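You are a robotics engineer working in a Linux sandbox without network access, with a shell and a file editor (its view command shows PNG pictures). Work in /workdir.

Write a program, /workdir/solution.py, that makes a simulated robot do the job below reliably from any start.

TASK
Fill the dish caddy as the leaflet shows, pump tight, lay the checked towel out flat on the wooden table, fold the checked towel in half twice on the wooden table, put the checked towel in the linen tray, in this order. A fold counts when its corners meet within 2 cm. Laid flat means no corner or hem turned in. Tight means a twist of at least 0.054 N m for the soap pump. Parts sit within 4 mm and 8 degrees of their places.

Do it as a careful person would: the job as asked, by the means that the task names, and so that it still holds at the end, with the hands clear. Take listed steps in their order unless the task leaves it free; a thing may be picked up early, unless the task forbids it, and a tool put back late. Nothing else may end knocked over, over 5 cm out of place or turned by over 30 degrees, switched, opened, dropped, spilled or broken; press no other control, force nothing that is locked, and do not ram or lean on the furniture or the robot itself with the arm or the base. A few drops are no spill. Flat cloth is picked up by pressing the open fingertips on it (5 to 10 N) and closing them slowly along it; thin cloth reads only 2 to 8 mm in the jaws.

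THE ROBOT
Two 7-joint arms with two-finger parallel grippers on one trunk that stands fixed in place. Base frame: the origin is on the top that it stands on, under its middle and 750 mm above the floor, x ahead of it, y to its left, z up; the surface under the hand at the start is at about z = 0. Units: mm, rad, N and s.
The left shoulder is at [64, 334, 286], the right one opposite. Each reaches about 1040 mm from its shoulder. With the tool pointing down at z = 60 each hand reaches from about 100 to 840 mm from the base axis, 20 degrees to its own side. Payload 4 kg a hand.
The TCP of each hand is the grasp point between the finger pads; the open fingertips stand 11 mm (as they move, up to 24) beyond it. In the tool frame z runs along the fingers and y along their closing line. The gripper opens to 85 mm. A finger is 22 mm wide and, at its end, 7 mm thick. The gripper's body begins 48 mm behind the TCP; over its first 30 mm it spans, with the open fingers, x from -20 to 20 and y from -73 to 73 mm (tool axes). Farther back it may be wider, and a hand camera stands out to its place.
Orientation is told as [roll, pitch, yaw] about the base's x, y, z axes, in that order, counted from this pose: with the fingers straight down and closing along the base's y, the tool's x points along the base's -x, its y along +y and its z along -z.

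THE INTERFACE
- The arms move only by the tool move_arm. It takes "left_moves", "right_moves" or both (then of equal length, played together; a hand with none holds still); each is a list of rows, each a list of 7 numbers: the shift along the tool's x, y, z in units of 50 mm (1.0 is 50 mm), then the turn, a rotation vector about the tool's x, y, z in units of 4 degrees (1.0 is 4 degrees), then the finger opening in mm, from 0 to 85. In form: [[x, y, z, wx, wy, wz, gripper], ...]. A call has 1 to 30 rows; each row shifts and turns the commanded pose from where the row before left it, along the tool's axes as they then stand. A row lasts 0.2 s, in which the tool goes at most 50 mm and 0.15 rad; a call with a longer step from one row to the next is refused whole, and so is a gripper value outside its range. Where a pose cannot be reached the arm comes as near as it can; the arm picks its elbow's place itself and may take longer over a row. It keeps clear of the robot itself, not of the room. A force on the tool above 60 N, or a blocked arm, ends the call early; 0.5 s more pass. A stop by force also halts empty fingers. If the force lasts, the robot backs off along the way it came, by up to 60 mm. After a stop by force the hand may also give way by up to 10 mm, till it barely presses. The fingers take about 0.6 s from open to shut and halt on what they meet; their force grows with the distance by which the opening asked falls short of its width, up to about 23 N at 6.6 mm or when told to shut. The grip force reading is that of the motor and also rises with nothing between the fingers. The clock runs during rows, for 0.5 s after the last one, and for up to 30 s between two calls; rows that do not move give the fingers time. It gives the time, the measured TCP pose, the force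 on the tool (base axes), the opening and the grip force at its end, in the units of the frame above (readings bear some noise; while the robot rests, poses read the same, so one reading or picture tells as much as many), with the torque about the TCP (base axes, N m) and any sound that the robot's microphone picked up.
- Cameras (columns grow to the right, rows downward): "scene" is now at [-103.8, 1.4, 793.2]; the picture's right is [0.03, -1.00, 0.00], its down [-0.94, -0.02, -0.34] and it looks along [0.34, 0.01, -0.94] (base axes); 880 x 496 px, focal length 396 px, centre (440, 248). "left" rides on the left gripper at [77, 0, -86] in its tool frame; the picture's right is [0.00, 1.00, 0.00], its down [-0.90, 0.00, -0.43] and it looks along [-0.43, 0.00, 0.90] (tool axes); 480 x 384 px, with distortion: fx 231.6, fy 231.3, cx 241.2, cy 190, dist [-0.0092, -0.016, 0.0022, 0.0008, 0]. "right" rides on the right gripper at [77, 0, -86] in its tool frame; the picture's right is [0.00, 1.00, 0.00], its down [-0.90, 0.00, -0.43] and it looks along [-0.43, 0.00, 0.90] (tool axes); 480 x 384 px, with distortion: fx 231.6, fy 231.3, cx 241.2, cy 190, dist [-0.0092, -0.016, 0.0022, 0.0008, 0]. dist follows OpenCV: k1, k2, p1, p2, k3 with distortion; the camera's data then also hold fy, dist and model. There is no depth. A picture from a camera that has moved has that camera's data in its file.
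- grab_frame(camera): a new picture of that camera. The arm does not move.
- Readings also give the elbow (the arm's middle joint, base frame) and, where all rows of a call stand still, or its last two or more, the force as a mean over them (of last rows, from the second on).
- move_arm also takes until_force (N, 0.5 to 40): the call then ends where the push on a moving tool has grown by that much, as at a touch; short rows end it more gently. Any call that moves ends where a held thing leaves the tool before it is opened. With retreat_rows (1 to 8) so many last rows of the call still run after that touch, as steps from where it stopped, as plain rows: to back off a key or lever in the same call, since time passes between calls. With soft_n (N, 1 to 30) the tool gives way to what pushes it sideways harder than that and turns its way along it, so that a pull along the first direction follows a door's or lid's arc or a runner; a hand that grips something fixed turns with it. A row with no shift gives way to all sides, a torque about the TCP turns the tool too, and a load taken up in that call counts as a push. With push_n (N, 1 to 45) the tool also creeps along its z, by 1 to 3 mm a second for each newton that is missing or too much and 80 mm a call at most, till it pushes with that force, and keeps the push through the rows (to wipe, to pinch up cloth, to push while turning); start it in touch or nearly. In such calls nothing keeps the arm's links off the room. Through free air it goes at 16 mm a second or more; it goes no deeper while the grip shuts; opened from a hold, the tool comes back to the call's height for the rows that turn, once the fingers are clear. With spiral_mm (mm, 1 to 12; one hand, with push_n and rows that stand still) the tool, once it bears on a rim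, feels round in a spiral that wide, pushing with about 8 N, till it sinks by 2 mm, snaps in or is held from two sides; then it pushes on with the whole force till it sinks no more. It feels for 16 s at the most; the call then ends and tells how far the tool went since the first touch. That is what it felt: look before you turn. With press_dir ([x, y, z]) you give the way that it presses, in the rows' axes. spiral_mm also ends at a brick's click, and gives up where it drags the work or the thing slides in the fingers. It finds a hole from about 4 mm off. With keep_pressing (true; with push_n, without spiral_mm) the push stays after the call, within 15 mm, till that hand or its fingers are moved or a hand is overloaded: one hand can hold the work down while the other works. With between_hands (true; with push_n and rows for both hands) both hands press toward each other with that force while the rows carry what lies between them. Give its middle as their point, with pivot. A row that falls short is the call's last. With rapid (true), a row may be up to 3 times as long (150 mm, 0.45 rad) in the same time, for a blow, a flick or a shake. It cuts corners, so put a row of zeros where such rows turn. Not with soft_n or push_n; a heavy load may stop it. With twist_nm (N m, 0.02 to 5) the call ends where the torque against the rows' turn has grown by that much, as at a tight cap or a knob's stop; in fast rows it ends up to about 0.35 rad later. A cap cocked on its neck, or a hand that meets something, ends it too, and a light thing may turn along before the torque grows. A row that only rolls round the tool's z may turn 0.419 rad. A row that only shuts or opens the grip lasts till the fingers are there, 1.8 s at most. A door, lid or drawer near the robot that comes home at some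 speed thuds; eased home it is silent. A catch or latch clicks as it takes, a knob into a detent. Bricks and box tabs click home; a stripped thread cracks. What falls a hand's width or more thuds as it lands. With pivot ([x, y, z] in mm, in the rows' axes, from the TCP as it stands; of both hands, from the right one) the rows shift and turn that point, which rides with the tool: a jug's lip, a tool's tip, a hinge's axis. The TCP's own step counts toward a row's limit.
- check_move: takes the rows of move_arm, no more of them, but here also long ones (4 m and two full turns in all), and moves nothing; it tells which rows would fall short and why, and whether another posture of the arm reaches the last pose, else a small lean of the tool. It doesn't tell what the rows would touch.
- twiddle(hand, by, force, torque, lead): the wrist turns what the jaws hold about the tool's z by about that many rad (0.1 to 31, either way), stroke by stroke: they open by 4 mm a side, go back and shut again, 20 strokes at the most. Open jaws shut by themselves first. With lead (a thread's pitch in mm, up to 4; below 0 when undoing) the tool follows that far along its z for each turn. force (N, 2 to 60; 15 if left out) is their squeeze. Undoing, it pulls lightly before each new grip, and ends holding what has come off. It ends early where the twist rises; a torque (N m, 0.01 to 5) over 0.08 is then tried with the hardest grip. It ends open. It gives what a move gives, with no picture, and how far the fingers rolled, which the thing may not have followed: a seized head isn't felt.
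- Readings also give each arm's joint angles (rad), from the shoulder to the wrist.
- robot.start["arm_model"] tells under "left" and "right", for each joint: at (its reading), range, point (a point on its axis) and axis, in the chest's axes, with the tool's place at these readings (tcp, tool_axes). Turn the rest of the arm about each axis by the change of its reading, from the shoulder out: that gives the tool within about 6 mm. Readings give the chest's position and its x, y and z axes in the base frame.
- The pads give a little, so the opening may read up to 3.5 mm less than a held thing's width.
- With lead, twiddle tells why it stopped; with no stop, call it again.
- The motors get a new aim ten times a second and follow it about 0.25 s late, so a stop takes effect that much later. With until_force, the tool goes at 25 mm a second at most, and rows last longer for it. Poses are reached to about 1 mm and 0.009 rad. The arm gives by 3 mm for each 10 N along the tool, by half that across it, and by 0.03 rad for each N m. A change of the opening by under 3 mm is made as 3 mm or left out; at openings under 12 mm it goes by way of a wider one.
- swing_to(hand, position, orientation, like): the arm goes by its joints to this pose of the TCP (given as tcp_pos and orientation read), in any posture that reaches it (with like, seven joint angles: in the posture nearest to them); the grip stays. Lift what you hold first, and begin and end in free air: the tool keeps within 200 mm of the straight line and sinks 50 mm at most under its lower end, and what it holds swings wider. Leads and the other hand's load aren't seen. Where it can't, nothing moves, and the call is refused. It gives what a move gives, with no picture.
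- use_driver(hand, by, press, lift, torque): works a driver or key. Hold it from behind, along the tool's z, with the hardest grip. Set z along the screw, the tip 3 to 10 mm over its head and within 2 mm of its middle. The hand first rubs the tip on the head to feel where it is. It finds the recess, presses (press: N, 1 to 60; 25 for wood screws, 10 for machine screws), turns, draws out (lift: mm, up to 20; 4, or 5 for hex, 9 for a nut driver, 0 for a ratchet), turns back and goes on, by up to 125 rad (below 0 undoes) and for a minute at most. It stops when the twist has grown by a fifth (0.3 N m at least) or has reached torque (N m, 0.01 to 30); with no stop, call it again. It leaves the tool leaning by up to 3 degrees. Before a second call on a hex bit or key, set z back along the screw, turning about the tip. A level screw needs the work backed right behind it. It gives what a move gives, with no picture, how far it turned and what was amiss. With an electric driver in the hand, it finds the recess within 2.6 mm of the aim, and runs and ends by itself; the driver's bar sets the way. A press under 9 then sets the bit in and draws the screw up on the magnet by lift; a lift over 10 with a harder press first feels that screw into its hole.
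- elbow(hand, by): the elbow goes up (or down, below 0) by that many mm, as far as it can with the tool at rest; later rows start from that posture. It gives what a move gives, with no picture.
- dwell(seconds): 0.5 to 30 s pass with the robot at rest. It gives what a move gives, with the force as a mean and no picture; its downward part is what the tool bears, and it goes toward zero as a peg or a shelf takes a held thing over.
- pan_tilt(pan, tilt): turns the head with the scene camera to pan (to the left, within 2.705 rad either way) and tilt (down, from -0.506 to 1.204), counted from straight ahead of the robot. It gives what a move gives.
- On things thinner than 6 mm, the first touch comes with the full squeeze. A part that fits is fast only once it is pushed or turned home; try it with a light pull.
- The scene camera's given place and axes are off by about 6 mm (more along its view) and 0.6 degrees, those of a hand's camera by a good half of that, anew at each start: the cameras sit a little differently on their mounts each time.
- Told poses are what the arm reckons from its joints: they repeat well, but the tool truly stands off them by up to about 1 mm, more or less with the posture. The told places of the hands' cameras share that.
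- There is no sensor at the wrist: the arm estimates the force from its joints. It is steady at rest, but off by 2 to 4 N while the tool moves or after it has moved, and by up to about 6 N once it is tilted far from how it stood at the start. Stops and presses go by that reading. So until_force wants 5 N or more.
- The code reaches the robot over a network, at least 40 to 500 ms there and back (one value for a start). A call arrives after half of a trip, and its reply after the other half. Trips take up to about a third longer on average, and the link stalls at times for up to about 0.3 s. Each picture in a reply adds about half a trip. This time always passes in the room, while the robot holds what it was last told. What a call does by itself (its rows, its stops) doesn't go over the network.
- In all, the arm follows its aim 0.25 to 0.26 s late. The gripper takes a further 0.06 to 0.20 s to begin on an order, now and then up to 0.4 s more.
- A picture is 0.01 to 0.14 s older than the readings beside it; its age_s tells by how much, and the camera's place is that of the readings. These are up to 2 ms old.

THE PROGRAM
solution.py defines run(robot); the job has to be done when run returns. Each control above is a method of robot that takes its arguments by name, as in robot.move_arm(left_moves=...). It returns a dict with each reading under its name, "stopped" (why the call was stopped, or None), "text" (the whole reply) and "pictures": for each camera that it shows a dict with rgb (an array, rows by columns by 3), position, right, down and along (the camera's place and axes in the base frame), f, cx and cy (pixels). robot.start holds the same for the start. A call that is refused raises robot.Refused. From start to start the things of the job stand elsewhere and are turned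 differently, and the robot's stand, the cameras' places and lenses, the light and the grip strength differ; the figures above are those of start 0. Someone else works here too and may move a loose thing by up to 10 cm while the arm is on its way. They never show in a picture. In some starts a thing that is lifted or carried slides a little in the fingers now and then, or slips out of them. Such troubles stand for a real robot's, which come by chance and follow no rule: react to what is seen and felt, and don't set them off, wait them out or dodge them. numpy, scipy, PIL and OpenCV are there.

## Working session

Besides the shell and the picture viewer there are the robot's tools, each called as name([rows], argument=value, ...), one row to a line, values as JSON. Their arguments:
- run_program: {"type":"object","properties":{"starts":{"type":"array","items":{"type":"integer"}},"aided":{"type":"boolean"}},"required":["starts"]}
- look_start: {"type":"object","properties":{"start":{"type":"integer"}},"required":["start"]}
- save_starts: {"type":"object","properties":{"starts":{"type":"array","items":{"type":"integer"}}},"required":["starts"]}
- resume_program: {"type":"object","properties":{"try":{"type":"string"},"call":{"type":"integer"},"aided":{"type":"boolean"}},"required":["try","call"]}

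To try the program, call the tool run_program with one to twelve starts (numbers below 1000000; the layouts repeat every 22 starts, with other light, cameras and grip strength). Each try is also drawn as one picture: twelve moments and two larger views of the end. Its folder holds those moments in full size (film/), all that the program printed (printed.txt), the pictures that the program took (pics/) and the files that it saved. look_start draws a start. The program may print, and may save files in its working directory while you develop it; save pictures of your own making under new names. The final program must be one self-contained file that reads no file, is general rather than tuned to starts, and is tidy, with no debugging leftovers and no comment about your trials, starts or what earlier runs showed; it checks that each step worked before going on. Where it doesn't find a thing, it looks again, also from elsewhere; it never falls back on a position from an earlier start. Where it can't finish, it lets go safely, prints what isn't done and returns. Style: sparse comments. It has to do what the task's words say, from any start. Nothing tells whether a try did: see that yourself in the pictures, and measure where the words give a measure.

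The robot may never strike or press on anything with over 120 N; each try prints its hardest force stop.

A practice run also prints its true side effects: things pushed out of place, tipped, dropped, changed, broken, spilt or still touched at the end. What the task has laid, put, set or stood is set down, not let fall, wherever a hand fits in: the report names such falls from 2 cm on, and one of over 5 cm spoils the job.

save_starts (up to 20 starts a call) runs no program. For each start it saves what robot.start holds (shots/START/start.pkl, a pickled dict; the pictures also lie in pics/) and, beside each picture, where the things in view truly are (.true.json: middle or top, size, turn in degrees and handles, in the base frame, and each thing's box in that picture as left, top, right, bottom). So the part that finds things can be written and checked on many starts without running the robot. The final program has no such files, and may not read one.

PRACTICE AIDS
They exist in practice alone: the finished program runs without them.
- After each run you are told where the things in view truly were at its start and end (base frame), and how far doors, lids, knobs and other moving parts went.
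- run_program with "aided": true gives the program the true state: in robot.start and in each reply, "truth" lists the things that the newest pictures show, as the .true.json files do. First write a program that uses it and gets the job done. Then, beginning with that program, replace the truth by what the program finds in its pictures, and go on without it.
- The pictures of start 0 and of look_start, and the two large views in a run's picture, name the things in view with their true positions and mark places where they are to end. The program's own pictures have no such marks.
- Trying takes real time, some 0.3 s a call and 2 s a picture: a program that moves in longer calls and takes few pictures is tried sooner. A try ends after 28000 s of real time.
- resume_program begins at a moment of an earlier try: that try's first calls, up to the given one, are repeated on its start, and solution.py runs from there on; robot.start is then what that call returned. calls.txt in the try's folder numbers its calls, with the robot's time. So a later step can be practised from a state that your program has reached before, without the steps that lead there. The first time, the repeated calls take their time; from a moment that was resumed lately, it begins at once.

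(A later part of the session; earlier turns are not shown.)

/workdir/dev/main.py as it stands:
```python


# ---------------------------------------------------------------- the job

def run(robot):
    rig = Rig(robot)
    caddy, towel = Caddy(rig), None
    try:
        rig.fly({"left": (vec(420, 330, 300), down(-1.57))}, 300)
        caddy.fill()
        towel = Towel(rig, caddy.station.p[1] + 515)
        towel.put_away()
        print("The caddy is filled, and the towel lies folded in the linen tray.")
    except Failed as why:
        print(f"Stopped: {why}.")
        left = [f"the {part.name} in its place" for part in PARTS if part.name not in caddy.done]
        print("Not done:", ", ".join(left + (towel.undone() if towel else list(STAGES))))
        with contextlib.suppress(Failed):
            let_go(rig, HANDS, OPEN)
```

```bash
cd /workdir; ls dev | head -100; wc -l dev/core.py dev/shapes.py dev/parts.py dev/caddy.py dev/cloth.py dev/towel.py dev/main.py; cat dev/core.py
```

```text
base0.py
caddy.py
caddy_v1.py
caddy_v2.py
caddy_v3.py
cat.py
cloth.py
cloth_v2.py
cloth_v3.py
core.py
dbg.py
dbg2.py
e1.py
e10.py
e11.py
e12.py
e13.py
e14.py
e15.py
e16.py
e17.py
e18.py
e2.py
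e3.py
e4.py
e5.py
e6.py
e7.py
e8.py
e9.py
e_.py
ed.py
exp_fold.py
exp_move.py
exp_screw.py
exp_stow.py
exp_survey.py
hc.py
last.sh
lg.sh
log.txt
main.py
mk.sh
mkmix.sh
mkv.sh
mock.py
mont.py
parts.py
parts_v1.py
parts_v2.py
parts_v3.py
pp.py
run_caddy.py
run_e.py
run_flat.py
run_full.py
run_mix.py
run_mix0.py
run_x.py
seen.py
shapes.py
sheet.py
sm.py
sum.py
t1.py
t10.py
t11.py
t12.py
t13.py
t14.py
t15.py
t16.py
t17.py
t18.py
t19.py
t2.py
t20.py
t21.py
t22.py
t23.py
t24.py
t25.py
t26.py
t27.py
t28.py
t29.py
t3.py
t30.py
t31.py
t32.py
t33.py
t34.py
t35.py
t36.py
t37.py
t38.py
t4.py
t5.py
t6.py
t7.py
   380 dev/core.py
   267 dev/shapes.py
   209 dev/parts.py
   387 dev/caddy.py
   241 dev/cloth.py
   703 dev/towel.py
    19 dev/main.py
  2206 total
import collections
import contextlib
import functools
import itertools
import math

import cv2
import numpy as np
from scipy import ndimage, spatial
from scipy.spatial.transform import Rotation

UP = np.array([0.0, 0.0, 1.0])
POINTING_DOWN = np.diag([-1.0, 1.0, -1.0])
HANDS = ("left", "right")
OPEN = 85.0
WRIST = 309.0
LENS = np.array([77.0, 0.0, -86.0])


class Failed(Exception):
    """A step did not work."""


class Slipped(Failed):
    """A held thing left the fingers."""


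class Short(Failed):
    """A hand did not get where it was sent."""


# A picture that shows too little ends in one of the other errors; the step is then tried again as well.
TROUBLE = Failed, ValueError, IndexError, ArithmeticError, cv2.error, spatial.QhullError


# ---------------------------------------------------------------- geometry

def vec(*a):
    return np.array(a, float)


def norm(v):
    return float(np.linalg.norm(v))


def unit(v):
    return np.asarray(v, float) / max(norm(v), 1e-9)


def rot(v):
    return Rotation.from_rotvec(np.asarray(v, float)).as_matrix()


def rotvec(R):
    return Rotation.from_matrix(R).as_rotvec()


def rz(a):
    c, s = math.cos(a), math.sin(a)
    return np.array([[c, -s, 0], [s, c, 0], [0, 0, 1.0]])


def heading(v):
    return math.atan2(v[1], v[0])


def flat(a):
    return vec(math.cos(a), math.sin(a), 0)


def wrap(a, period=2 * math.pi):
    return (a + period / 2) % period - period / 2


def at_height(p, z):
    return vec(p[0], p[1], z)


def level_grid(low, high, res, z):
    x, y = np.meshgrid(np.arange(low[0], high[0], res), np.arange(low[1], high[1], res), indexing="ij")
    return np.stack([x, y, np.full(x.shape, float(z))], -1)


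def disc(radius):
    n = 2 * int(round(radius)) + 1
    return cv2.getStructuringElement(cv2.MORPH_ELLIPSE, (n, n))


def down(yaw=0.0, lean=0.0):
    """Tool axes: fingers down, their tips leaning by `lean` toward the heading `yaw`."""
    return rz(yaw) @ rot([0, -lean, 0]) @ POINTING_DOWN


def spin_between(A, B):
    rel = B @ A.T
    return math.atan2(rel[1, 0] - rel[0, 1], rel[0, 0] + rel[1, 1])


def blend(start, goal, fractions, laps=0):
    """Poses on the straight line, with `laps` more turns about the vertical, and the angle turned."""
    (p0, R0), (p1, R1) = start, goal
    spin = spin_between(R0, R1)
    rest = rotvec(rz(-spin) @ R1 @ R0.T)
    spin += laps * 2 * math.pi
    return [(p0 + (p1 - p0) * t, rz(spin * t) @ rot(rest * t) @ R0) for t in fractions], abs(spin) + norm(rest)


def eased(n):
    t = np.arange(1, n + 1) / n
    return t * t * (3 - 2 * t)


# ---------------------------------------------------------------- the robot

def tip_length(width):
    """How far the fingertips stand beyond the TCP."""
    return 24 - 13 * ((width - 10) / 75) ** 2


def hand_blocks(width):
    """Convex pieces of fingers and palm in the tool frame, as (z, y from, y to, half x) sections."""
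    e, g = tip_length(width), width / 2
    finger = [[(e, g, g + 7, 11), (e - 18, g, g + 13, 11), (e - 38, g, g + 15, 11)],
              [(e - 36, g + 1, g + 17, 14), (e - 50, g + 1, g + 23, 17), (e - 62, g + 1, g + 31, 18)],
              [(e - 52, g, g + 20, 19), (-80, 8, 48 + g * 0.6, 19), (-100, 8, 48 + g * 0.4, 19)]]
    blocks = [[(x, s * y, z) for z, a, b, half in part for y in (a, b) for x in (-half, half)]
              for part in finger for s in (-1, 1)]
    blocks.append([(x, y, z) for z, half in ((-48, 20), (-100, 36)) for y in (-32, 32) for x in (-half, half)])
    return [np.array(b, float) for b in blocks]


class Arm:
    """Kinematics of one arm."""

    def __init__(self, model, chest):
        self.zero = np.array(model["at"])
        self.limit = np.array(model["range"])
        self.point = np.array(model["point"]) + chest
        self.axis = np.array([unit(a) for a in model["axis"]])
        self.tcp = np.array(model["tcp"]) + chest
        self.axes = np.array(model["tool_axes"]).T

    def forward(self, q):
        turns = Rotation.from_rotvec(self.axis * (q - self.zero)[:, None]).as_matrix()
        R, t, points, axes = np.eye(3), np.zeros(3), [], []
        for p, a, T in zip(self.point, self.axis, turns):
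            points.append(R @ p + t)
            axes.append(R @ a)
            t = R @ (p - T @ p) + t
            R = R @ T
        return R @ self.tcp + t, R @ self.axes, np.array(points), np.array(axes)

    def follow(self, q, p, R, steps=8):
        """The joint angles nearest to q that reach the pose, and the miss in mm."""
        miss = 1e9
        for _ in range(steps):
            tp, tR, points, axes = self.forward(q)
            err = np.r_[p - tp, 300 * rotvec(R @ tR.T)]
            miss = norm(err)
            if miss < 0.5:
                break
            J = np.vstack([np.cross(axes, tp - points).T, 300 * axes.T])
            step = J.T @ np.linalg.solve(J @ J.T + 100 * np.eye(6), err)
            q = q + step * min(1, 0.5 / max(norm(step), 1e-9))
        return q, miss

    def margin(self, q):
        return float(np.min(np.minimum(q - self.limit[:, 0], self.limit[:, 1] - q)))

    def solve(self, p, R):
        """The elbow-up posture for a pose and its margin to the joints' ends (below 0: out of reach)."""
        out = heading(p - WRIST * R[:, 2] - self.point[0])
        q = vec(out * np.sign(self.axis[0, 2]), 0.4, 0, 1.6, 0, 1.15, 0)
        _, tR, _, axes = self.forward(q)
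        q[6] = spin_between(tR, R) * np.sign(axes[6, 2])
        q, miss = self.follow(q, p, R, 25)
        q = wrap(q)
        return q, min(self.margin(q), q[3] - 0.3) if miss < 2 else -1.0


class View:
    """A picture with its camera."""

    def __init__(self, picture):
        self.tool = None
        self.rgb = np.ascontiguousarray(picture["rgb"])
        self.h, self.w = self.rgb.shape[:2]
        self.pos = np.array(picture["position"], float)
        u, _, vt = np.linalg.svd(np.array([picture[k] for k in ("right", "down", "along")], float).T)
        self.R = u @ vt
        self.f = vec(picture["f"], picture.get("fy", picture["f"]))
        self.c = vec(picture["cx"], picture["cy"]) - 0.5
        self.dist = np.array(picture.get("dist", np.zeros(5)), float)
        self.told = self.pos, self.R
        self.free = np.ones((self.h, self.w), np.uint8)

    def mount(self, offset):
        """Corrects the camera's place by a shift (mm) and a turn (mrad) in its own axes."""
        pos, R = self.told
        self.pos, self.R = pos + R @ offset[:3], R @ rot(offset[3:] / 1000)

    def mask_hand(self, p, R, width):
        self.tool = p, R
        for block in hand_blocks(width):
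            hull = cv2.convexHull(np.clip(self.project(p + block @ R.T), -2000, 2000).astype(np.int32))
            cv2.fillConvexPoly(self.free, hull, 0)
        self.free = cv2.erode(self.free, disc(10))

    def sees(self, P):
        uv = self.project(P)
        u, v = np.rint(uv[..., 0]).astype(int), np.rint(uv[..., 1]).astype(int)
        inside = (u >= 2) & (u < self.w - 2) & (v >= 2) & (v < self.h - 2) & ((P - self.pos) @ self.R[:, 2] > 20)
        return inside & (self.free[np.clip(v, 0, self.h - 1), np.clip(u, 0, self.w - 1)] > 0)

    def distort(self, n):
        k1, k2, p1, p2, k3 = self.dist
        x, y = n[..., 0], n[..., 1]
        r2 = np.minimum(x * x + y * y, 2.2)
        k = 1 + r2 * (k1 + r2 * (k2 + r2 * k3))
        return np.stack([x * k + 2 * p1 * x * y + p2 * (r2 + 2 * x * x),
                         y * k + 2 * p2 * x * y + p1 * (r2 + 2 * y * y)], -1)

    def project(self, P):
        c = (np.asarray(P, float) - self.pos) @ self.R
        return self.distort(c[..., :2] / np.maximum(c[..., 2:], 1.0)) * self.f + self.c

    def rays(self, uv):
        goal = (np.asarray(uv, float) - self.c) / self.f
        n = goal.copy()
        for _ in range(6):
            n += goal - self.distort(n)
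        d = np.concatenate([n, np.ones(n.shape[:-1] + (1,))], -1) @ self.R.T
        return d / np.linalg.norm(d, axis=-1, keepdims=True)

    def on_plane(self, uv, z=0.0):
        d = self.rays(uv)
        return self.pos + d * (z - self.pos[2]) / np.minimum(d[..., 2:], -1e-3)


class Rig:
    """Moves the hands along poses and takes pictures."""

    def __init__(self, robot):
        self.robot = robot
        self.now = robot.start
        chest = np.array(robot.start["chest position"])
        self.arm = {h: Arm(robot.start["arm_model"][h], chest) for h in HANDS}
        self.grip = {h: OPEN if self.width(h) > 20 else 0.0 for h in HANDS}
        self.offset = {camera: np.zeros(6) for camera in HANDS + ("scene",)}

    def pos(self, hand):
        return np.array(self.now[hand + "_tcp_pos"], float)

    def axes(self, hand):
        return Rotation.from_euler("xyz", self.now[hand + "_orientation"]).as_matrix() @ POINTING_DOWN

    def pose(self, hand):
        return self.pos(hand), self.axes(hand)

    def joints(self, hand):
        return np.array(self.now[hand + "_joint angles"], float)

    def width(self, hand):
        return self.now[hand + "_width"]

    def force(self, hand):
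        return np.array(self.now[hand + "_wrist_force"], float)

    def call(self, name, **args):
        try:
            self.now = getattr(self.robot, name)(**args)
        except self.robot.Refused as why:
            raise Failed(f"{name} was refused: {why}")
        stopped = self.now["stopped"]
        if stopped and "left the tool" in stopped:
            raise Slipped(stopped)
        return stopped

    def look(self, camera):
        view = View(self.robot.grab_frame(camera=camera)["pictures"][camera])
        view.mount(self.offset[camera])
        if camera in HANDS:
            view.mask_hand(*self.pose(camera), self.width(camera))
        return view

    def trace(self, paths, grips=None, **options):
        """Sends each hand through its list of poses, one row each. Returns why it stopped, if it did."""
        rows = {}
        for hand, poses in paths.items():
            p0, R0 = self.pose(hand)
            rows[hand] = []
            for i, (p, R) in enumerate(poses):
                grip = self.grip[hand] if grips is None else grips[i]
                row = *(R0.T @ (p - p0) / 50), *(rotvec(R0.T @ R) / math.radians(4)), grip
                rows[hand].append([float(x) for x in row])
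                p0, R0 = p, R
            self.grip[hand] = rows[hand][-1][-1]
        for i in range(0, max(map(len, rows.values())), 30):
            stopped = self.call("move_arm", **{h + "_moves": r[i:i + 30] for h, r in rows.items()}, **options)
            if stopped:
                return stopped
        return None

    def route(self, hand, goal):
        """Which way round the wrist should turn: (margin to the joints' ends, laps, angle)."""
        arm, start, options = self.arm[hand], self.pose(hand), []
        for laps in (0, 1, -1):
            angle = blend(start, goal, [], laps)[1]
            if laps and (angle > 7.5 or options[0][0] >= 0):
                continue
            n = math.ceil(max(angle / 0.4, norm(goal[0] - start[0]) / 70, 1))
            q, worst = self.joints(hand), 0.0
            for p, R in blend(start, goal, np.arange(1, n + 1) / n, laps)[0]:
                q, miss = arm.follow(q, p, R)
                worst = min(worst, arm.margin(q), 0 if miss < 3 else -1)
            options.append((worst, laps, angle))
        return max(options, key=lambda o: o[0] - 0.01 * o[2])

    def move(self, goals, step=45, ease=False, **options):
        """Straight lines to a pose for one hand or both. A stop that was not asked for is a failure."""
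        if not goals:
            return None
        routes = {h: self.route(h, goal) for h, goal in goals.items()}
        rows = max(max(norm(goals[h][0] - self.pos(h)) / step, r[2] / 0.14) for h, r in routes.items())
        n = max(1, math.ceil(rows * (1.5 if ease else 1)))
        fractions = eased(n) if ease else np.arange(1, n + 1) / n
        stopped = self.trace({h: blend(self.pose(h), goal, fractions, routes[h][1])[0]
                              for h, goal in goals.items()}, **options)
        if options:
            return stopped
        if stopped:
            raise Failed(stopped)
        for hand, (p, R) in goals.items():
            if norm(self.pos(hand) - p) > 12 or norm(rotvec(self.axes(hand).T @ R)) > 0.12:
                raise Short(f"the {hand} hand fell short of its goal")
        return None

    def shift(self, hands, by, **options):
        return self.move({h: (self.pos(h) + by, self.axes(h)) for h in hands}, **options)

    def set_grip(self, hands, width):
        self.trace({h: [self.pose(h)] for h in hands}, [width])

    def raise_elbow(self, hand):
        best = self.arm[hand].forward(self.arm[hand].solve(*self.pose(hand))[0])[2][3]
        elbow = np.array(self.now[hand + "_elbow"])
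        if norm(elbow - best) > 110 and best[2] > elbow[2] + 10:
            self.call("elbow", hand=hand, by=float(best[2] - elbow[2]))

    def is_twisted(self, hand):
        """Whether the upper arm has drifted round, toward the end of its joints."""
        q = self.joints(hand)
        return abs(q[2]) > 0.9 or q[1] < -0.15

    def fly(self, goals, height):
        """Up to a safe height, across, and down to the goals."""
        self.move({h: (at_height(self.pos(h), height), self.axes(h)) for h in goals if self.pos(h)[2] < height - 5})
        across = {h: (at_height(p, max(p[2], height)), R) for h, (p, R) in goals.items()}
        for hand, (p, R) in across.items():
            self.raise_elbow(hand)
            if self.route(hand, (p, R))[0] < -0.08:
                self.swing(hand, p, R)
        self.move(across)
        for hand in goals:
            self.raise_elbow(hand)
        if any(p[2] < height for p, _ in goals.values()):
            self.move(goals)

    def swing(self, hand, p, R):
        """Changes the arm's posture by its joints, well above the table."""
        high = 330
        for _ in range(4):
            if self.pos(hand)[2] < high - 15:
                with contextlib.suppress(Short):
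                    self.move({hand: (at_height(self.pos(hand), high), self.axes(hand))})
        if self.pos(hand)[2] < 130:
            raise Short(f"the {hand} hand cannot rise")
        p = at_height(p, max(p[2], high))
        self.call("swing_to", hand=hand, position=p.tolist(), like=self.arm[hand].solve(p, R)[0].tolist(),
                  orientation=Rotation.from_matrix(R @ POINTING_DOWN).as_euler("xyz").tolist())
```

```bash
cd /workdir; cat dev/towel.py | head -520
```

```text
# ---------------------------------------------------------------- the tray

TRAY = Shape([(np.vstack([lathe((18, 0), (18, 28), middle=c, sides=24) for c in frame((274, 194), (0, 0, 0))]), "plain")],
             spacing=8, cores=[np.array([vec(146, 106, 0) * flat(a) / np.abs(flat(a)).max() + 24 * UP
                                         for a in turns(360, 10)])])
RIM = vec(0, -113, 32)
LEVEL = (15, 15, 0.01, 0.01, 0.01, 80)


def reaching(arm, p, yaw, free=0.0):
    """Tool axes for a point: fingers down, leaning no more than it takes, toward yaw + free if that will do."""
    out = heading(p - arm.point[0])
    leans = sorted(np.arange(-0.7, 1.3, 0.05), key=abs)
    for way, lean in [(yaw + free, a) for a in leans if abs(a) < 0.42] + [(out, a) for a in leans]:
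        q, margin = arm.solve(p, down(way, lean) @ rz(way - out - math.pi))
        if margin > 0.06 and q[3] > 0.55:
            return down(way, lean) @ rz(way - yaw)
    raise Failed("a place is out of reach")


class Tray:
    """Finds the linen tray and slides it by its rim with the left hand."""

    def __init__(self, rig):
        self.rig, self.home, self.seen = rig, None, None

    def find(self):
        """Returns the scene picture that shows the tray."""
        rig = self.rig
        for y in (None, -60, 300):
            if y:
                rig.fly({"left": (vec(520, y, 330), reaching(rig.arm["left"], vec(520, y, 330), -2.5))}, 250)
            view = rig.look("scene")
            guesses = Evidence([view], (60, -350), (620, 560), TRAY.tones, 5, 32).guesses(
                TRAY, [(np.eye(3), turns(180, 4) - math.pi / 2, [0])], 3)
            self.seen = max((refine(guess, [view], spread=LEVEL) for guess in guesses), key=lambda t: t.score)
            if self.seen.score > SURE:
                return view
        raise Failed("the linen tray was not found")

    def true_scene_camera(self):
        """Measures the tray with the right hand's camera, and corrects the scene camera's mount by it."""
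        rig, view, views = self.rig, self.find(), []
        for yaw, slant in ((1.5, 0.3), (2.1, 0.4)):
            rig.fly({"right": eye(self.seen.p, yaw, 370, slant)}, 200)
            views.append(rig.look("right"))
        true = settle(self.seen.nudged, LEVEL, views, reaches=(16, 12, 8, 6, 4, 3, 2, 1.5))

        def place(x):
            rig.offset["scene"] = x
            view.mount(x)
            return true

        if true.score < SURE or settle(place, (6, 6, 8, 10, 10, 10), [view], reaches=(12, 9, 6, 4, 3, 2, 1.5)).score < SURE:
            rig.offset["scene"] = np.zeros(6)
            raise Failed("the linen tray is not where it was")

    def stands_at(self, goal):
        return norm(self.seen.p - goal.p) < 14 and norm(rotvec(self.seen.R.T @ goal.R)) < 0.1

    def from_rim(self, point):
        return abs(np.max(np.abs(self.seen.own(point)[:2]) - (153, 113)))

    def is_hindered(self, cloth, goal):
        """Whether the towel lies on the tray or in its way."""
        way = blend((self.seen.p, self.seen.R), (goal.p, goal.R), np.linspace(0, 1, 6))[0]
        return room(cloth.edge + 10 * UP, [Thing(TRAY, *pose) for pose in way]) < -5

    def slide(self, goal):
        rig, hand = self.rig, "left"
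        start, end = ((t.world(RIM), down(heading(-t.R[:, 0]))) for t in (self.seen, goal))
        rig.grip[hand] = 28.0
        rig.fly({hand: (start[0] + 45 * UP, start[1])}, 130)
        try:
            if rig.move({hand: start}, step=12, until_force=10):
                raise Failed("the fingers met something on the way to the tray's rim")
            rig.trace({hand: [start] * 5}, [20, 12, 0, 0, 0])
            if not 2 < rig.width(hand) < 7:
                raise Failed("the tray's rim is not between the fingers")
            self.home = self.home or self.seen
            rig.move({hand: (end[0] + 2 * UP, end[1])}, step=20, ease=True)
        finally:
            let_go(rig, [hand], 24)


# ---------------------------------------------------------------- holding cloth

SIDE = {"left": 1, "right": -1}
ABREAST = math.pi / 2
TIPS = 24.0
INSET, SWEEP = 24.0, 30.0
ROUNDS = 110
FLANK, OVERHANG = 7.0, {1: 18.0, 2: 28.0}
PATH = (-150, 150), (-60, 128), (-12, 80), (20, 40), (34, 24)
SHEAR = 7.0
STAGES = "laying the towel flat", "its first fold", "its second fold", "putting it in the tray"
FIRST_FOLD = [(-45, -155, 270, 90), (70, -180, 270, 90), (70, -180, 175, 90), (-80, -180, 180, 90), (-160, -150, 195, 60),
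              (-200, -75, 200, 30), (-200, 5, 200, 0), (-200, 55, 175, 0), (-200, 160, 32, 0), (-200, 185, 11, 0)]
EXCESS = (16, 16), (20, 10), (15, 13)
Spot = collections.namedtuple("Spot", "point yaw inward", defaults=[np.zeros(3)])


def fingertips(arm, tip, yaw, free=0.0):
    """The pose that puts the shut fingertips at a point."""
    R = reaching(arm, tip + TIPS * UP, yaw, free)
    return tip - TIPS * R[:, 2], R


def wrist_room(arm, stops):
    """How far the wrist stays from the end of its turn through these (point, yaw)."""
    angles = np.array([yaw - heading(p - arm.point[0]) for p, yaw in stops])
    angles += angles[0] % (2 * math.pi) - angles[0]
    return min(angles.min(), 2 * math.pi - angles.max(), 0.45)


class Hold:
    """One hand or both that take the towel by their spots and carry it as one."""

    def __init__(self, rig, spots, ahead=()):
        self.rig, self.spots, self.free = rig, spots, 0.0
        self.bearing = heading(spots["left"].point - spots["right"].point) if len(spots) == 2 else 0.0
        self.measure([spot.point for spot in spots.values()])

        def merit(twist):
            facing = sum(math.cos(twist[hand]) * SIDE[hand] > 0.5 for hand in spots)
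            room = [wrist_room(rig.arm[hand], [(self.place(hand, centre, bearing), twist[hand] + bearing)
                                               for centre, bearing in [(self.centre, self.bearing), *ahead]])
                    for hand in spots]
            return sum(room) - 0.1 * facing - 10 * (facing == 2 and self.half < 135)

        self.twist = max(({hand: spots[hand].yaw - self.bearing + flip for hand, flip in zip(spots, flips)}
                          for flips in itertools.product((0, math.pi), repeat=len(spots))), key=merit)

    def measure(self, points=None):
        points = points or [self.rig.pos(hand) + TIPS * self.rig.axes(hand)[:, 2] for hand in self.spots]
        self.centre, self.half = np.mean(points, axis=0), norm((points[0] - points[-1])[:2]) / 2

    def place(self, hand, centre, bearing):
        return centre + SIDE[hand] * self.half * flat(bearing)

    def poses(self, centre, bearing):
        return {hand: fingertips(self.rig.arm[hand], self.place(hand, centre, bearing), self.twist[hand] + bearing,
                                 self.free) for hand in self.spots}

    def over_spots(self, z):
        return {hand: fingertips(self.rig.arm[hand], at_height(spot.point, z), self.twist[hand] + self.bearing)
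                for hand, spot in self.spots.items()}

    def stroke(self, widths, shifts, push):
        """Shuts or opens the fingers on the table; at a hem the hand goes along, so that the inner finger rests."""
        rig = self.rig
        rig.trace({hand: [(rig.pos(hand) + spot.inward * shift, rig.axes(hand)) for shift in shifts]
                   for hand, spot in self.spots.items()}, widths, push_n=push)

    def press(self, opening, push, z=6):
        self.rig.move(self.over_spots(z), step=25)
        self.stroke([opening] * 6, [0] * 6, push)

    def pinch(self, opening, push):
        """Presses the open fingertips on the cloth and closes them along it."""
        rig = self.rig
        self.press(opening, push)
        widths = [*np.linspace(opening, 0, round(opening / 7.5) + 1)[1:], 0, 0, 0, 0]
        try:
            self.stroke(widths, [0.45 * (opening - width) for width in [opening, opening, *widths[:-2]]], push)
        except Slipped:
            self.stroke([8, 4, 0, 0, 0, 0], [0] * 6, push)
        self.measure()
        self.try_lift(at_height(self.centre, 28), 16)

    def try_lift(self, point, widest):
        """Lifts a little, and puts the cloth back unless all the fingers hold it."""
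        rig, start = self.rig, self.centre
        with contextlib.suppress(Slipped):
            self.carry([point], step=11)
        if not all(1 < rig.width(hand) < widest for hand in self.spots):
            note('  MISS', [rig.width(h) for h in self.spots])
            with contextlib.suppress(Slipped):
                self.carry([start + 6 * UP], step=12)
            let_go(rig, self.spots)
            raise Failed("the fingers missed the cloth")

    def slide(self, centre, bearing, push):
        """Presses on the cloth and takes it along over the table."""
        rig, turn = self.rig, bearing - self.bearing
        n = math.ceil((norm((centre - self.centre)[:2]) + abs(turn) * self.half) / 5)
        rig.trace({hand: [(rig.pos(hand) + at_height(self.place(hand, self.centre + t * (centre - self.centre),
                                                                self.bearing + t * turn) - spot.point, 0),
                           rz(t * turn) @ rig.axes(hand)) for t in np.arange(1, n + 1) / n]
                   for hand, spot in self.spots.items()}, push_n=push)

    def scoop(self, flank, z):
        """Takes all layers of an edge that stands out over the table: the outer fingers lift it from below."""
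        rig, flanks = self.rig, dict.fromkeys(self.spots, flank)

        def pose(hand, out, z, tilt, width=OPEN):
            R = rot([0, tilt, 0]) @ down(self.twist[hand] + self.bearing)
            pad = vec(flanks[hand] + out, self.spots[hand].point[1], z)
            return pad - width / 2 * vec(math.cos(tilt), 0, -math.sin(tilt)) - tip_length(width) * R[:, 2], R

        def go(*place, step):
            rig.move({hand: pose(hand, *place) for hand in self.spots}, step=step)

        go(40, 45, 0.3, step=30)
        go(28, -28, 0.4, step=20)
        go(10, -30, 0.6, step=8)
        for hand in self.spots:
            if not rig.move({hand: pose(hand, -12, -30, 0.6)}, step=2, until_force=5):
                raise Failed("the table's edge was not felt")
            flanks[hand] += (rig.pos(hand) - pose(hand, 0, -30, 0.6)[0])[0]
        note('flanks', flanks)
        go(3, -30, 0.6, step=5)
        go(3, z, 0.45, step=5)
        widths = [*np.linspace(OPEN, 0, 12)[1:], 0, 0, 0]
        rig.trace({hand: [pose(hand, 3, z, 0.45, w) for w in [OPEN, *widths[:-1]]] for hand in self.spots}, widths)
        for tilt in (0.15, 0.6, 0.0):
            # The loop of a crease can prop the jaws open; gripped at another slant, it lies down.
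            propped = [hand for hand in self.spots if rig.width(hand) > 8]
            if propped:
                note('propped', [rig.width(h) for h in HANDS])
                rig.trace({hand: [pose(hand, 3, z + 2, slant, 0) for slant in [0.45, *np.linspace(0.45, tilt, 4), *[tilt] * 4,
                                                                           *np.linspace(tilt, 0.45, 4)]]
                           for hand in propped}, [18] * 6 + [0] * 7)
        note('scooped', [rig.width(h) for h in HANDS])
        if not all(1 < rig.width(hand) < 9 for hand in self.spots):
            with contextlib.suppress(Slipped):
                rig.trace({hand: [pose(hand, 3, z, 0.45, w) for w in (0, 10, 30, 50, 70, OPEN)] for hand in self.spots},
                          [15, 35, 55, 70, OPEN, OPEN])
            rig.grip.update(dict.fromkeys(self.spots, OPEN))
            go(40, z, 0.45, step=10)
            raise Failed("the fingers did not close on the cloth")
        self.measure()
        self.half -= 1.5
        self.free = math.pi / 2
        self.try_lift(self.centre + (-20, 0, 40), 9)

    def carry(self, points, bearing=None, step=35):
        """Takes the middle between the fingertips through these points. A turn is made on the way to the first."""
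        rig, bearing = self.rig, self.bearing if bearing is None else bearing
        paths = {hand: [rig.pose(hand)] for hand in self.spots}
        for centre in points:
            goals, turn = self.poses(centre, bearing), bearing - self.bearing
            angle = max(blend(paths[hand][-1], goal, [])[1] for hand, goal in goals.items())
            n = math.ceil(max((norm(centre - self.centre) + abs(turn) * self.half) / step, angle / 0.09, 1))
            for hand, goal in goals.items():
                fractions = np.arange(1, n + 1) / n
                for t, (p, R) in zip(fractions, blend(paths[hand][-1], goal, fractions)[0]):
                    bulge = flat(self.bearing + t * turn) - (1 - t) * flat(self.bearing) - t * flat(bearing)
                    paths[hand].append((p + SIDE[hand] * self.half * bulge, R))
            self.centre, self.bearing = centre, bearing
        stopped = rig.trace({hand: path[1:] for hand, path in paths.items()})
        if stopped or any(norm(rig.pos(hand) - path[-1][0]) > 15 for hand, path in paths.items()):
            raise Failed(stopped or "a hand fell short of its goal")

    def stretch(self):
        """Moves the hands apart till the cloth between them is taut."""
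        self.half = DIAGONAL / 2 - 20
        self.rig.move(self.poses(self.centre, self.bearing), step=4, until_force=6)
        self.measure()
        self.half -= 5

    def wipe_off(self, way):
        """Lets go while moving on, so that the edge which stands in the fingers falls forward."""
        rig = self.rig
        with contextlib.suppress(Slipped):
            rig.trace({hand: [(rig.pos(hand) + shift * way, rig.axes(hand)) for shift in (0, 0, 5, 10, 15, 20, 30, 40, 50)]
                       for hand in self.spots}, [13, 20, 30, 40, 40, 40, 40, 40, 40])
        let_go(rig, self.spots)

    def smooth_out(self):
        """Lets go while pressing, so that the outer fingers stroke the pinched corners flat."""
        self.stroke([0] * 4, [0] * 4, 8)
        with contextlib.suppress(Slipped):
            self.stroke([*np.linspace(13, 56, 7), 56, 56], -np.linspace(0, SWEEP, 9), 8)
        let_go(self.rig, self.spots, 56)


def let_go(rig, hands, opening=40):
    with contextlib.suppress(Slipped):
        if any(rig.grip[hand] < opening for hand in hands):
            rig.trace({hand: [rig.pose(hand)] * 4 for hand in hands}, [15, opening, opening, opening])
    rig.grip.update({hand: opening for hand in hands})
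    lift_off(rig, hands)


def lift_off(rig, hands):
    with contextlib.suppress(Slipped):
        rig.shift([hand for hand in hands if rig.pos(hand)[2] < 200], 70 * UP, step=25)


# ---------------------------------------------------------------- the towel's steps

class Towel:
    """Lays the towel out, folds it twice and puts it in the tray."""

    def __init__(self, rig, middle):
        self.rig, self.middle, self.tray = rig, middle, Tray(rig)
        self.aside = Thing(TRAY, (385, middle + 415, 0))
        self.brink = self.last = self.folds = self.led = self.spans = None
        self.touches = self.hangs = self.misses = self.ironed = 0
        self.landed = False
        self.random = np.random.default_rng(0)

    def park(self, hands=HANDS):
        goals = {hand: (vec(460, self.middle + SIDE[hand] * 470, 290), down(-SIDE[hand] * 1.57)) for hand in hands}
        with contextlib.suppress(Short):
            self.rig.fly(goals, 150)
        for hand, (p, R) in goals.items():
            if self.rig.is_twisted(hand) or norm(self.rig.pos(hand) - p) > 50:
                self.rig.swing(hand, p, R)

    def see(self, view=None):
        return Cloth(view or self.rig.look("scene"), (100, self.middle - 390), (self.brink + 60, self.middle + 400))

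    def find_brink(self):
        """Where the table ends, far from the robot."""
        self.park()
        plan = Plan(self.rig.look("scene"), (450, self.middle - 250), (700, self.middle + 250), 2, 0)
        fall = np.diff(cv2.GaussianBlur(plan.rgb, (0, 0), 1).mean(2), axis=0)
        self.brink = float(plan.points[np.argmin(np.median(fall, axis=1)), 0, 0]) - 6

    def can_pinch(self, hand, point):
        return (190 < norm(at_height(point - self.rig.arm[hand].point[0], 0)) < 710 and norm(point[:2]) > 130 and
                point[0] < self.brink - 6 and point[1] > self.middle - 375 and self.tray.from_rim(point) > 36)

    def hover(self, cloth, spots, ahead, opening):
        """Brings the hands over their spots, and makes sure that the towel still lies as it was seen."""
        rig, hold = self.rig, Hold(self.rig, spots, ahead)
        rig.grip.update({hand: opening for hand in spots})
        rig.fly(hold.over_spots(80), 140)
        if cloth.has_moved(rig.look("scene")):
            raise Failed("the towel has been moved")
        return hold

    def take(self, cloth, spots, ahead=(), opening=38):
        hold = self.hover(cloth, spots, ahead, opening)
        self.misses, self.ironed = self.misses + 1, 0
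        hold.pinch(opening, min(6 + 2 * self.misses, 12))
        self.misses = self.touches = 0
        return hold

    def by_hands(self, pair):
        spots = dict(zip(HANDS, sorted(pair, key=lambda spot: -spot.point[1])))
        return spots if all(self.can_pinch(hand, spot.point) for hand, spot in spots.items()) else None

    def trail(self, hand):
        """Lifts the towel clear by one hand and lays it across the table, or in a heap if the tray is there."""
        rig, side, arm = self.rig, SIDE[hand], self.rig.arm[hand]
        self.folds, self.led, self.hangs = None, None, 0
        rig.fly({hand: fingertips(arm, vec(400, rig.pos(hand)[1], 330), -side * 2.2)}, 280)
        start, end = {"left": (200, -240), "right": (-250, 195)}[hand] if self.tray.stands_at(self.aside) else (-200, -220)
        rig.move({hand: fingertips(arm, vec(460, self.middle + start, 545), -side * 2.2)}, ease=True)
        rig.move({hand: fingertips(arm, vec(310, self.middle + end, 21), -side * 2.2)}, step=40)
        self.last = rig.pos(hand)
        let_go(rig, [hand])

    def draw_out(self, cloth):
        """A first or fresh start: hangs the towel from a corner or a tip."""
        ways = [flat(a) for a in self.random.uniform(0, 2 * math.pi, 10)]
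        away = cloth.centre if self.last is None else self.last
        tips = sorted(cloth.corners * (self.misses < 2) + [*map(cloth.extremity, ways)],
                      key=lambda c: -norm(c.point - away) - (200 if self.last is None else 40) * bool(c.hems))
        for tip in tips + [Corner(cloth.centre, way) for way in ways]:
            yaw = cloth.grain(tip.point + 28 * tip.inward, heading(tip.inward))
            point = cloth.footing(tip.point + 28 * tip.inward, yaw, 4 + 4 * self.misses)
            for hand in HANDS[::1 if point[1] > 0 else -1]:
                if self.can_pinch(hand, point):
                    self.take(cloth, {hand: Spot(point, yaw)}, opening=42)
                    return self.trail(hand)
        raise Failed("the towel is out of reach")

    def by_ends(self, cloth, a, b, flip=False):
        """How to go on with a hem or a diagonal, and the spots to hold it by."""
        whole, pair = a.hems and b.hems and norm(a.point - b.point) > LENGTH - 65 and not flip, []
        for end, other in ((a, b), (b, a)):
            way = unit(other.point - end.point)
            if end.hems:
                along, across = sorted(end.hems, key=lambda hem: -hem @ way)
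                point = end.point + 4 * min(self.misses, 2) * (along + across / 2)
                pair.append(Spot(point + INSET * along + 13 * across, heading(along) + math.pi / 2, along) if whole else
                            Spot(point + 20 * along + 30 * across, heading(along)))
            else:
                way = unit(end.inward + way)
                yaw = cloth.grain(end.point + 28 * way, heading(way))
                pair.append(Spot(cloth.footing(end.point + 28 * way, yaw, 5 + 5 * self.misses), yaw))
        deeper = [spot._replace(point=spot.point + 35 * flat(spot.yaw)) for spot in pair]
        if whole:
            return self.lay_out, self.by_hands(pair)
        return self.spread, next(filter(None, map(self.by_hands, itertools.product(*zip(pair, deeper)))), None)

    def lanes(self, y):
        return [(vec(x, y, 0), ABREAST) for x in (self.brink, 250)]

    def draw_in(self, hold, x):
        """Hangs the cloth beyond the table's edge and draws it back over the edge, so that it trails flat."""
        y, out = hold.centre[1], self.brink + 50
        hold.carry([vec(out, y, hold.centre[2]), vec(out, y, 66), vec(out - 110, y, 31), vec(x, y, 21)], step=25)

    def spread(self, cloth, spots):
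        """Opens the towel further, from any two places."""
        hold = self.take(cloth, spots, self.lanes(self.middle - 20))
        self.landed = False
        hold.half -= 5
        hold.carry([at_height(hold.centre, 180)], step=45)
        hold.carry([vec(450, self.middle - 20, 310)], ABREAST)
        hold.stretch()
        self.draw_in(hold, self.brink - 240)
        while hold.centre[0] > 215:
            over = self.see().edge[:, 0].max() - (self.brink - 22)
            if over < 4:
                break
            hold.carry([hold.centre - (min(over + 5, 40), 0, 0)], step=20)
        hold.carry([at_height(hold.centre, 9)])
        self.led = [self.rig.pos(hand) for hand in HANDS]
        let_go(self.rig, HANDS)

    def lay_out(self, cloth, spots):
        """Hangs the towel from both corners of a long hem and lays it down, that hem leading as it did."""
        hold = self.take(cloth, spots, self.lanes(self.middle), opening=36)
        way = np.sign((hold.centre - cloth.centre) @ flat(hold.bearing - ABREAST))
        drop, half = BREADTH - 15, LENGTH / 2 - INSET - 16
        end = self.brink - 22 - BREADTH / 2 + way * (BREADTH / 2 - 13)
        hold.carry([at_height(hold.centre, 150)], step=45)
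        hold.half = max(half, hold.half)
        hold.carry([vec(380, self.middle, drop + 30)], ABREAST)
        if way > 0:
            path = (-drop - 35, drop + 30), (-drop - 35, drop), (-drop, drop - 12), (-30, 28), (0, 7)
        else:
            path = (drop + 80, drop + 30), (drop + 80, 120), (170, 105), (30, 28), (0, 7)
        hold.carry([vec(end + x, self.middle, z) for x, z in path], step=22)
        self.led, self.landed = None, way > 0
        hold.smooth_out()

    def smooth(self, cloth, hem, opposite):
        """Presses on both corners of a hem and draws them to where the opposite hem wants them."""
        hem = sorted(hem, key=lambda p: -p[1])
        along = unit(opposite[0] - opposite[1]) * np.sign((opposite[0] - opposite[1])[1])
        out = np.cross(along, UP) * np.sign(np.cross(along, UP) @ (hem[0] - opposite[0]))
        middle = np.mean(opposite, 0) + (BREADTH + 3) * out
        pulls = {hand: sum(way * max(way @ (middle - p) + more, 0)
                           for way, more in ((out, 0), (SIDE[hand] * along, LENGTH / 2 + 4)))
                 for hand, p in zip(HANDS, hem)}
        spots = {hand: Spot(p - 9 * SIDE[hand] * along - 11 * out, heading(along), pulls[hand])
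                 for hand, p in zip(HANDS, hem)}
        note('pulls', *pulls.values())
        hold = self.hover(cloth, spots, (), 14)
        hold.press(14, 7)
        hold.stroke([14] * 10, np.linspace(0.1, 1, 10), 7)
        lift_off(self.rig, HANDS)

    def skim(self, cloth, corner):
        """One hand holds the cloth down while the other skims outward over a corner, which turns back a flap."""
        rig, way = self.rig, unit(np.sign(corner - cloth.centre) * (1, 1, 0))
        hand, other = HANDS[::1 if way[1] > 0 else -1]
        yaw = heading(way) + math.pi / 2
        hold = self.hover(cloth, {hand: Spot(corner - 75 * way, yaw), other: Spot(corner - 290 * way, yaw)}, (), 14)
        rig.move(hold.over_spots(9), step=25)
        rig.trace({other: [rig.pose(other)] * 6}, push_n=8, keep_pressing=True)
        for reach in (-75, -30, 15):
            p, R = fingertips(rig.arm[hand], at_height(corner + reach * way, 3.5), hold.twist[hand] + hold.bearing)
            rig.move({hand: (p + UP * (11 * abs(R[2, 0]) + 14 * abs(R[2, 1])), R)}, step=10)
        lift_off(rig, HANDS)

    def iron(self, cloth, spots):
        """Strokes outward over corners and presses their tips, which lays curled ones down; then draws them on."""
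        rig, hold = self.rig, self.hover(cloth, spots, (), 0)

        def pose(hand, back, height):
            tip = at_height(spots[hand].point - back * flat(spots[hand].yaw), 2 ** (self.folds + 1) + height)
            p, R = fingertips(rig.arm[hand], tip, hold.twist[hand] + hold.bearing)
            return p + 11 * R[:, 0] * np.clip(10 * R[2, 0], -1, 1), R

        for back, height, step in ((45, 12, 25), (28, 5, 8), (5, 2, 6)):
            rig.move({hand: pose(hand, back, height) for hand in spots}, step=step)
        hold.stroke([0] * 6, [0] * 6, 7)
        if any(spot.inward.any() for spot in spots.values()):
            hold.stroke([0] * 6, [0.25, 0.5, 0.75, 1, 1, 1], 7)
        lift_off(rig, spots)

    def shear(self, ring):
        """By how much the far hem should move to the left: a slight shear lets the upper half of the first fold fall short."""
        near, far = sorted((ring[:2], ring[2:]), key=lambda hem: hem[:, 0].sum())
        along = unit(ring[0] - ring[1] + ring[3] - ring[2])
        return SHEAR - (far - near).mean(0) @ along * np.sign(along[1])

    def iron_corners(self, cloth, ring):
        """Irons the towel's own corners; on the flat towel, a pull along a diagonal also squares the weave."""
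        def spot(i, pull=0.0):
            way = unit(unit(ring[i] - ring[i - 1]) + unit(ring[i] - ring[(i + 1) % 4]))
            return Spot(ring[i], heading(way), pull * unit(ring[i] - ring[i - 2]))

        self.ironed += 1
        if self.folds == 0:
            pairs = [sorted(pair, key=lambda i: -ring[i, 1]) for pair in ((0, 2), (1, 3))]
            pulls = [max(self.shear(ring) * np.sign(ring[a, 0] - ring[b, 0]), 0) for a, b in pairs]
            for pull, pair in sorted(zip(pulls, pairs))[self.ironed > 1 and self.lie_down(cloth, ring):]:
                note('pull %.1f' % pull)
                self.iron(cloth, {hand: spot(i, (0.42 * pull + 4) * (pull > 2)) for hand, i in zip(HANDS, pair)})
        else:
            self.iron(cloth, {hand: spot(i) for hand, i in zip(HANDS, self.loose(ring))})

    def loose(self, ring):
        """Which corners are not on the last crease, the left hand's first."""
        if self.folds == 0:
            return range(4)
        across, along = (ring[:, 1], ring[:, 0]) if self.folds == 1 else (ring[:, 0], ring[:, 1])
        return sorted(np.argsort(across)[:2], key=lambda i: -along[i])

    def lie_down(self, cloth, ring):
        return all(cloth.corner_near(ring[i], 13) for i in self.loose(ring))

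    def repeats(self, *ends):
        """Whether these are just the places that the towel was last spread by."""
        return bool(self.led) and all(not end.hems and min(norm((end.point - p)[:2]) for p in self.led) < 85 for end in ends)

    def open_up(self, cloth):
        """One move toward a towel that lies flat."""
        ring, options = cloth.rectangle(SIZES[0], (45, 65), (18, 18), 25), []
```

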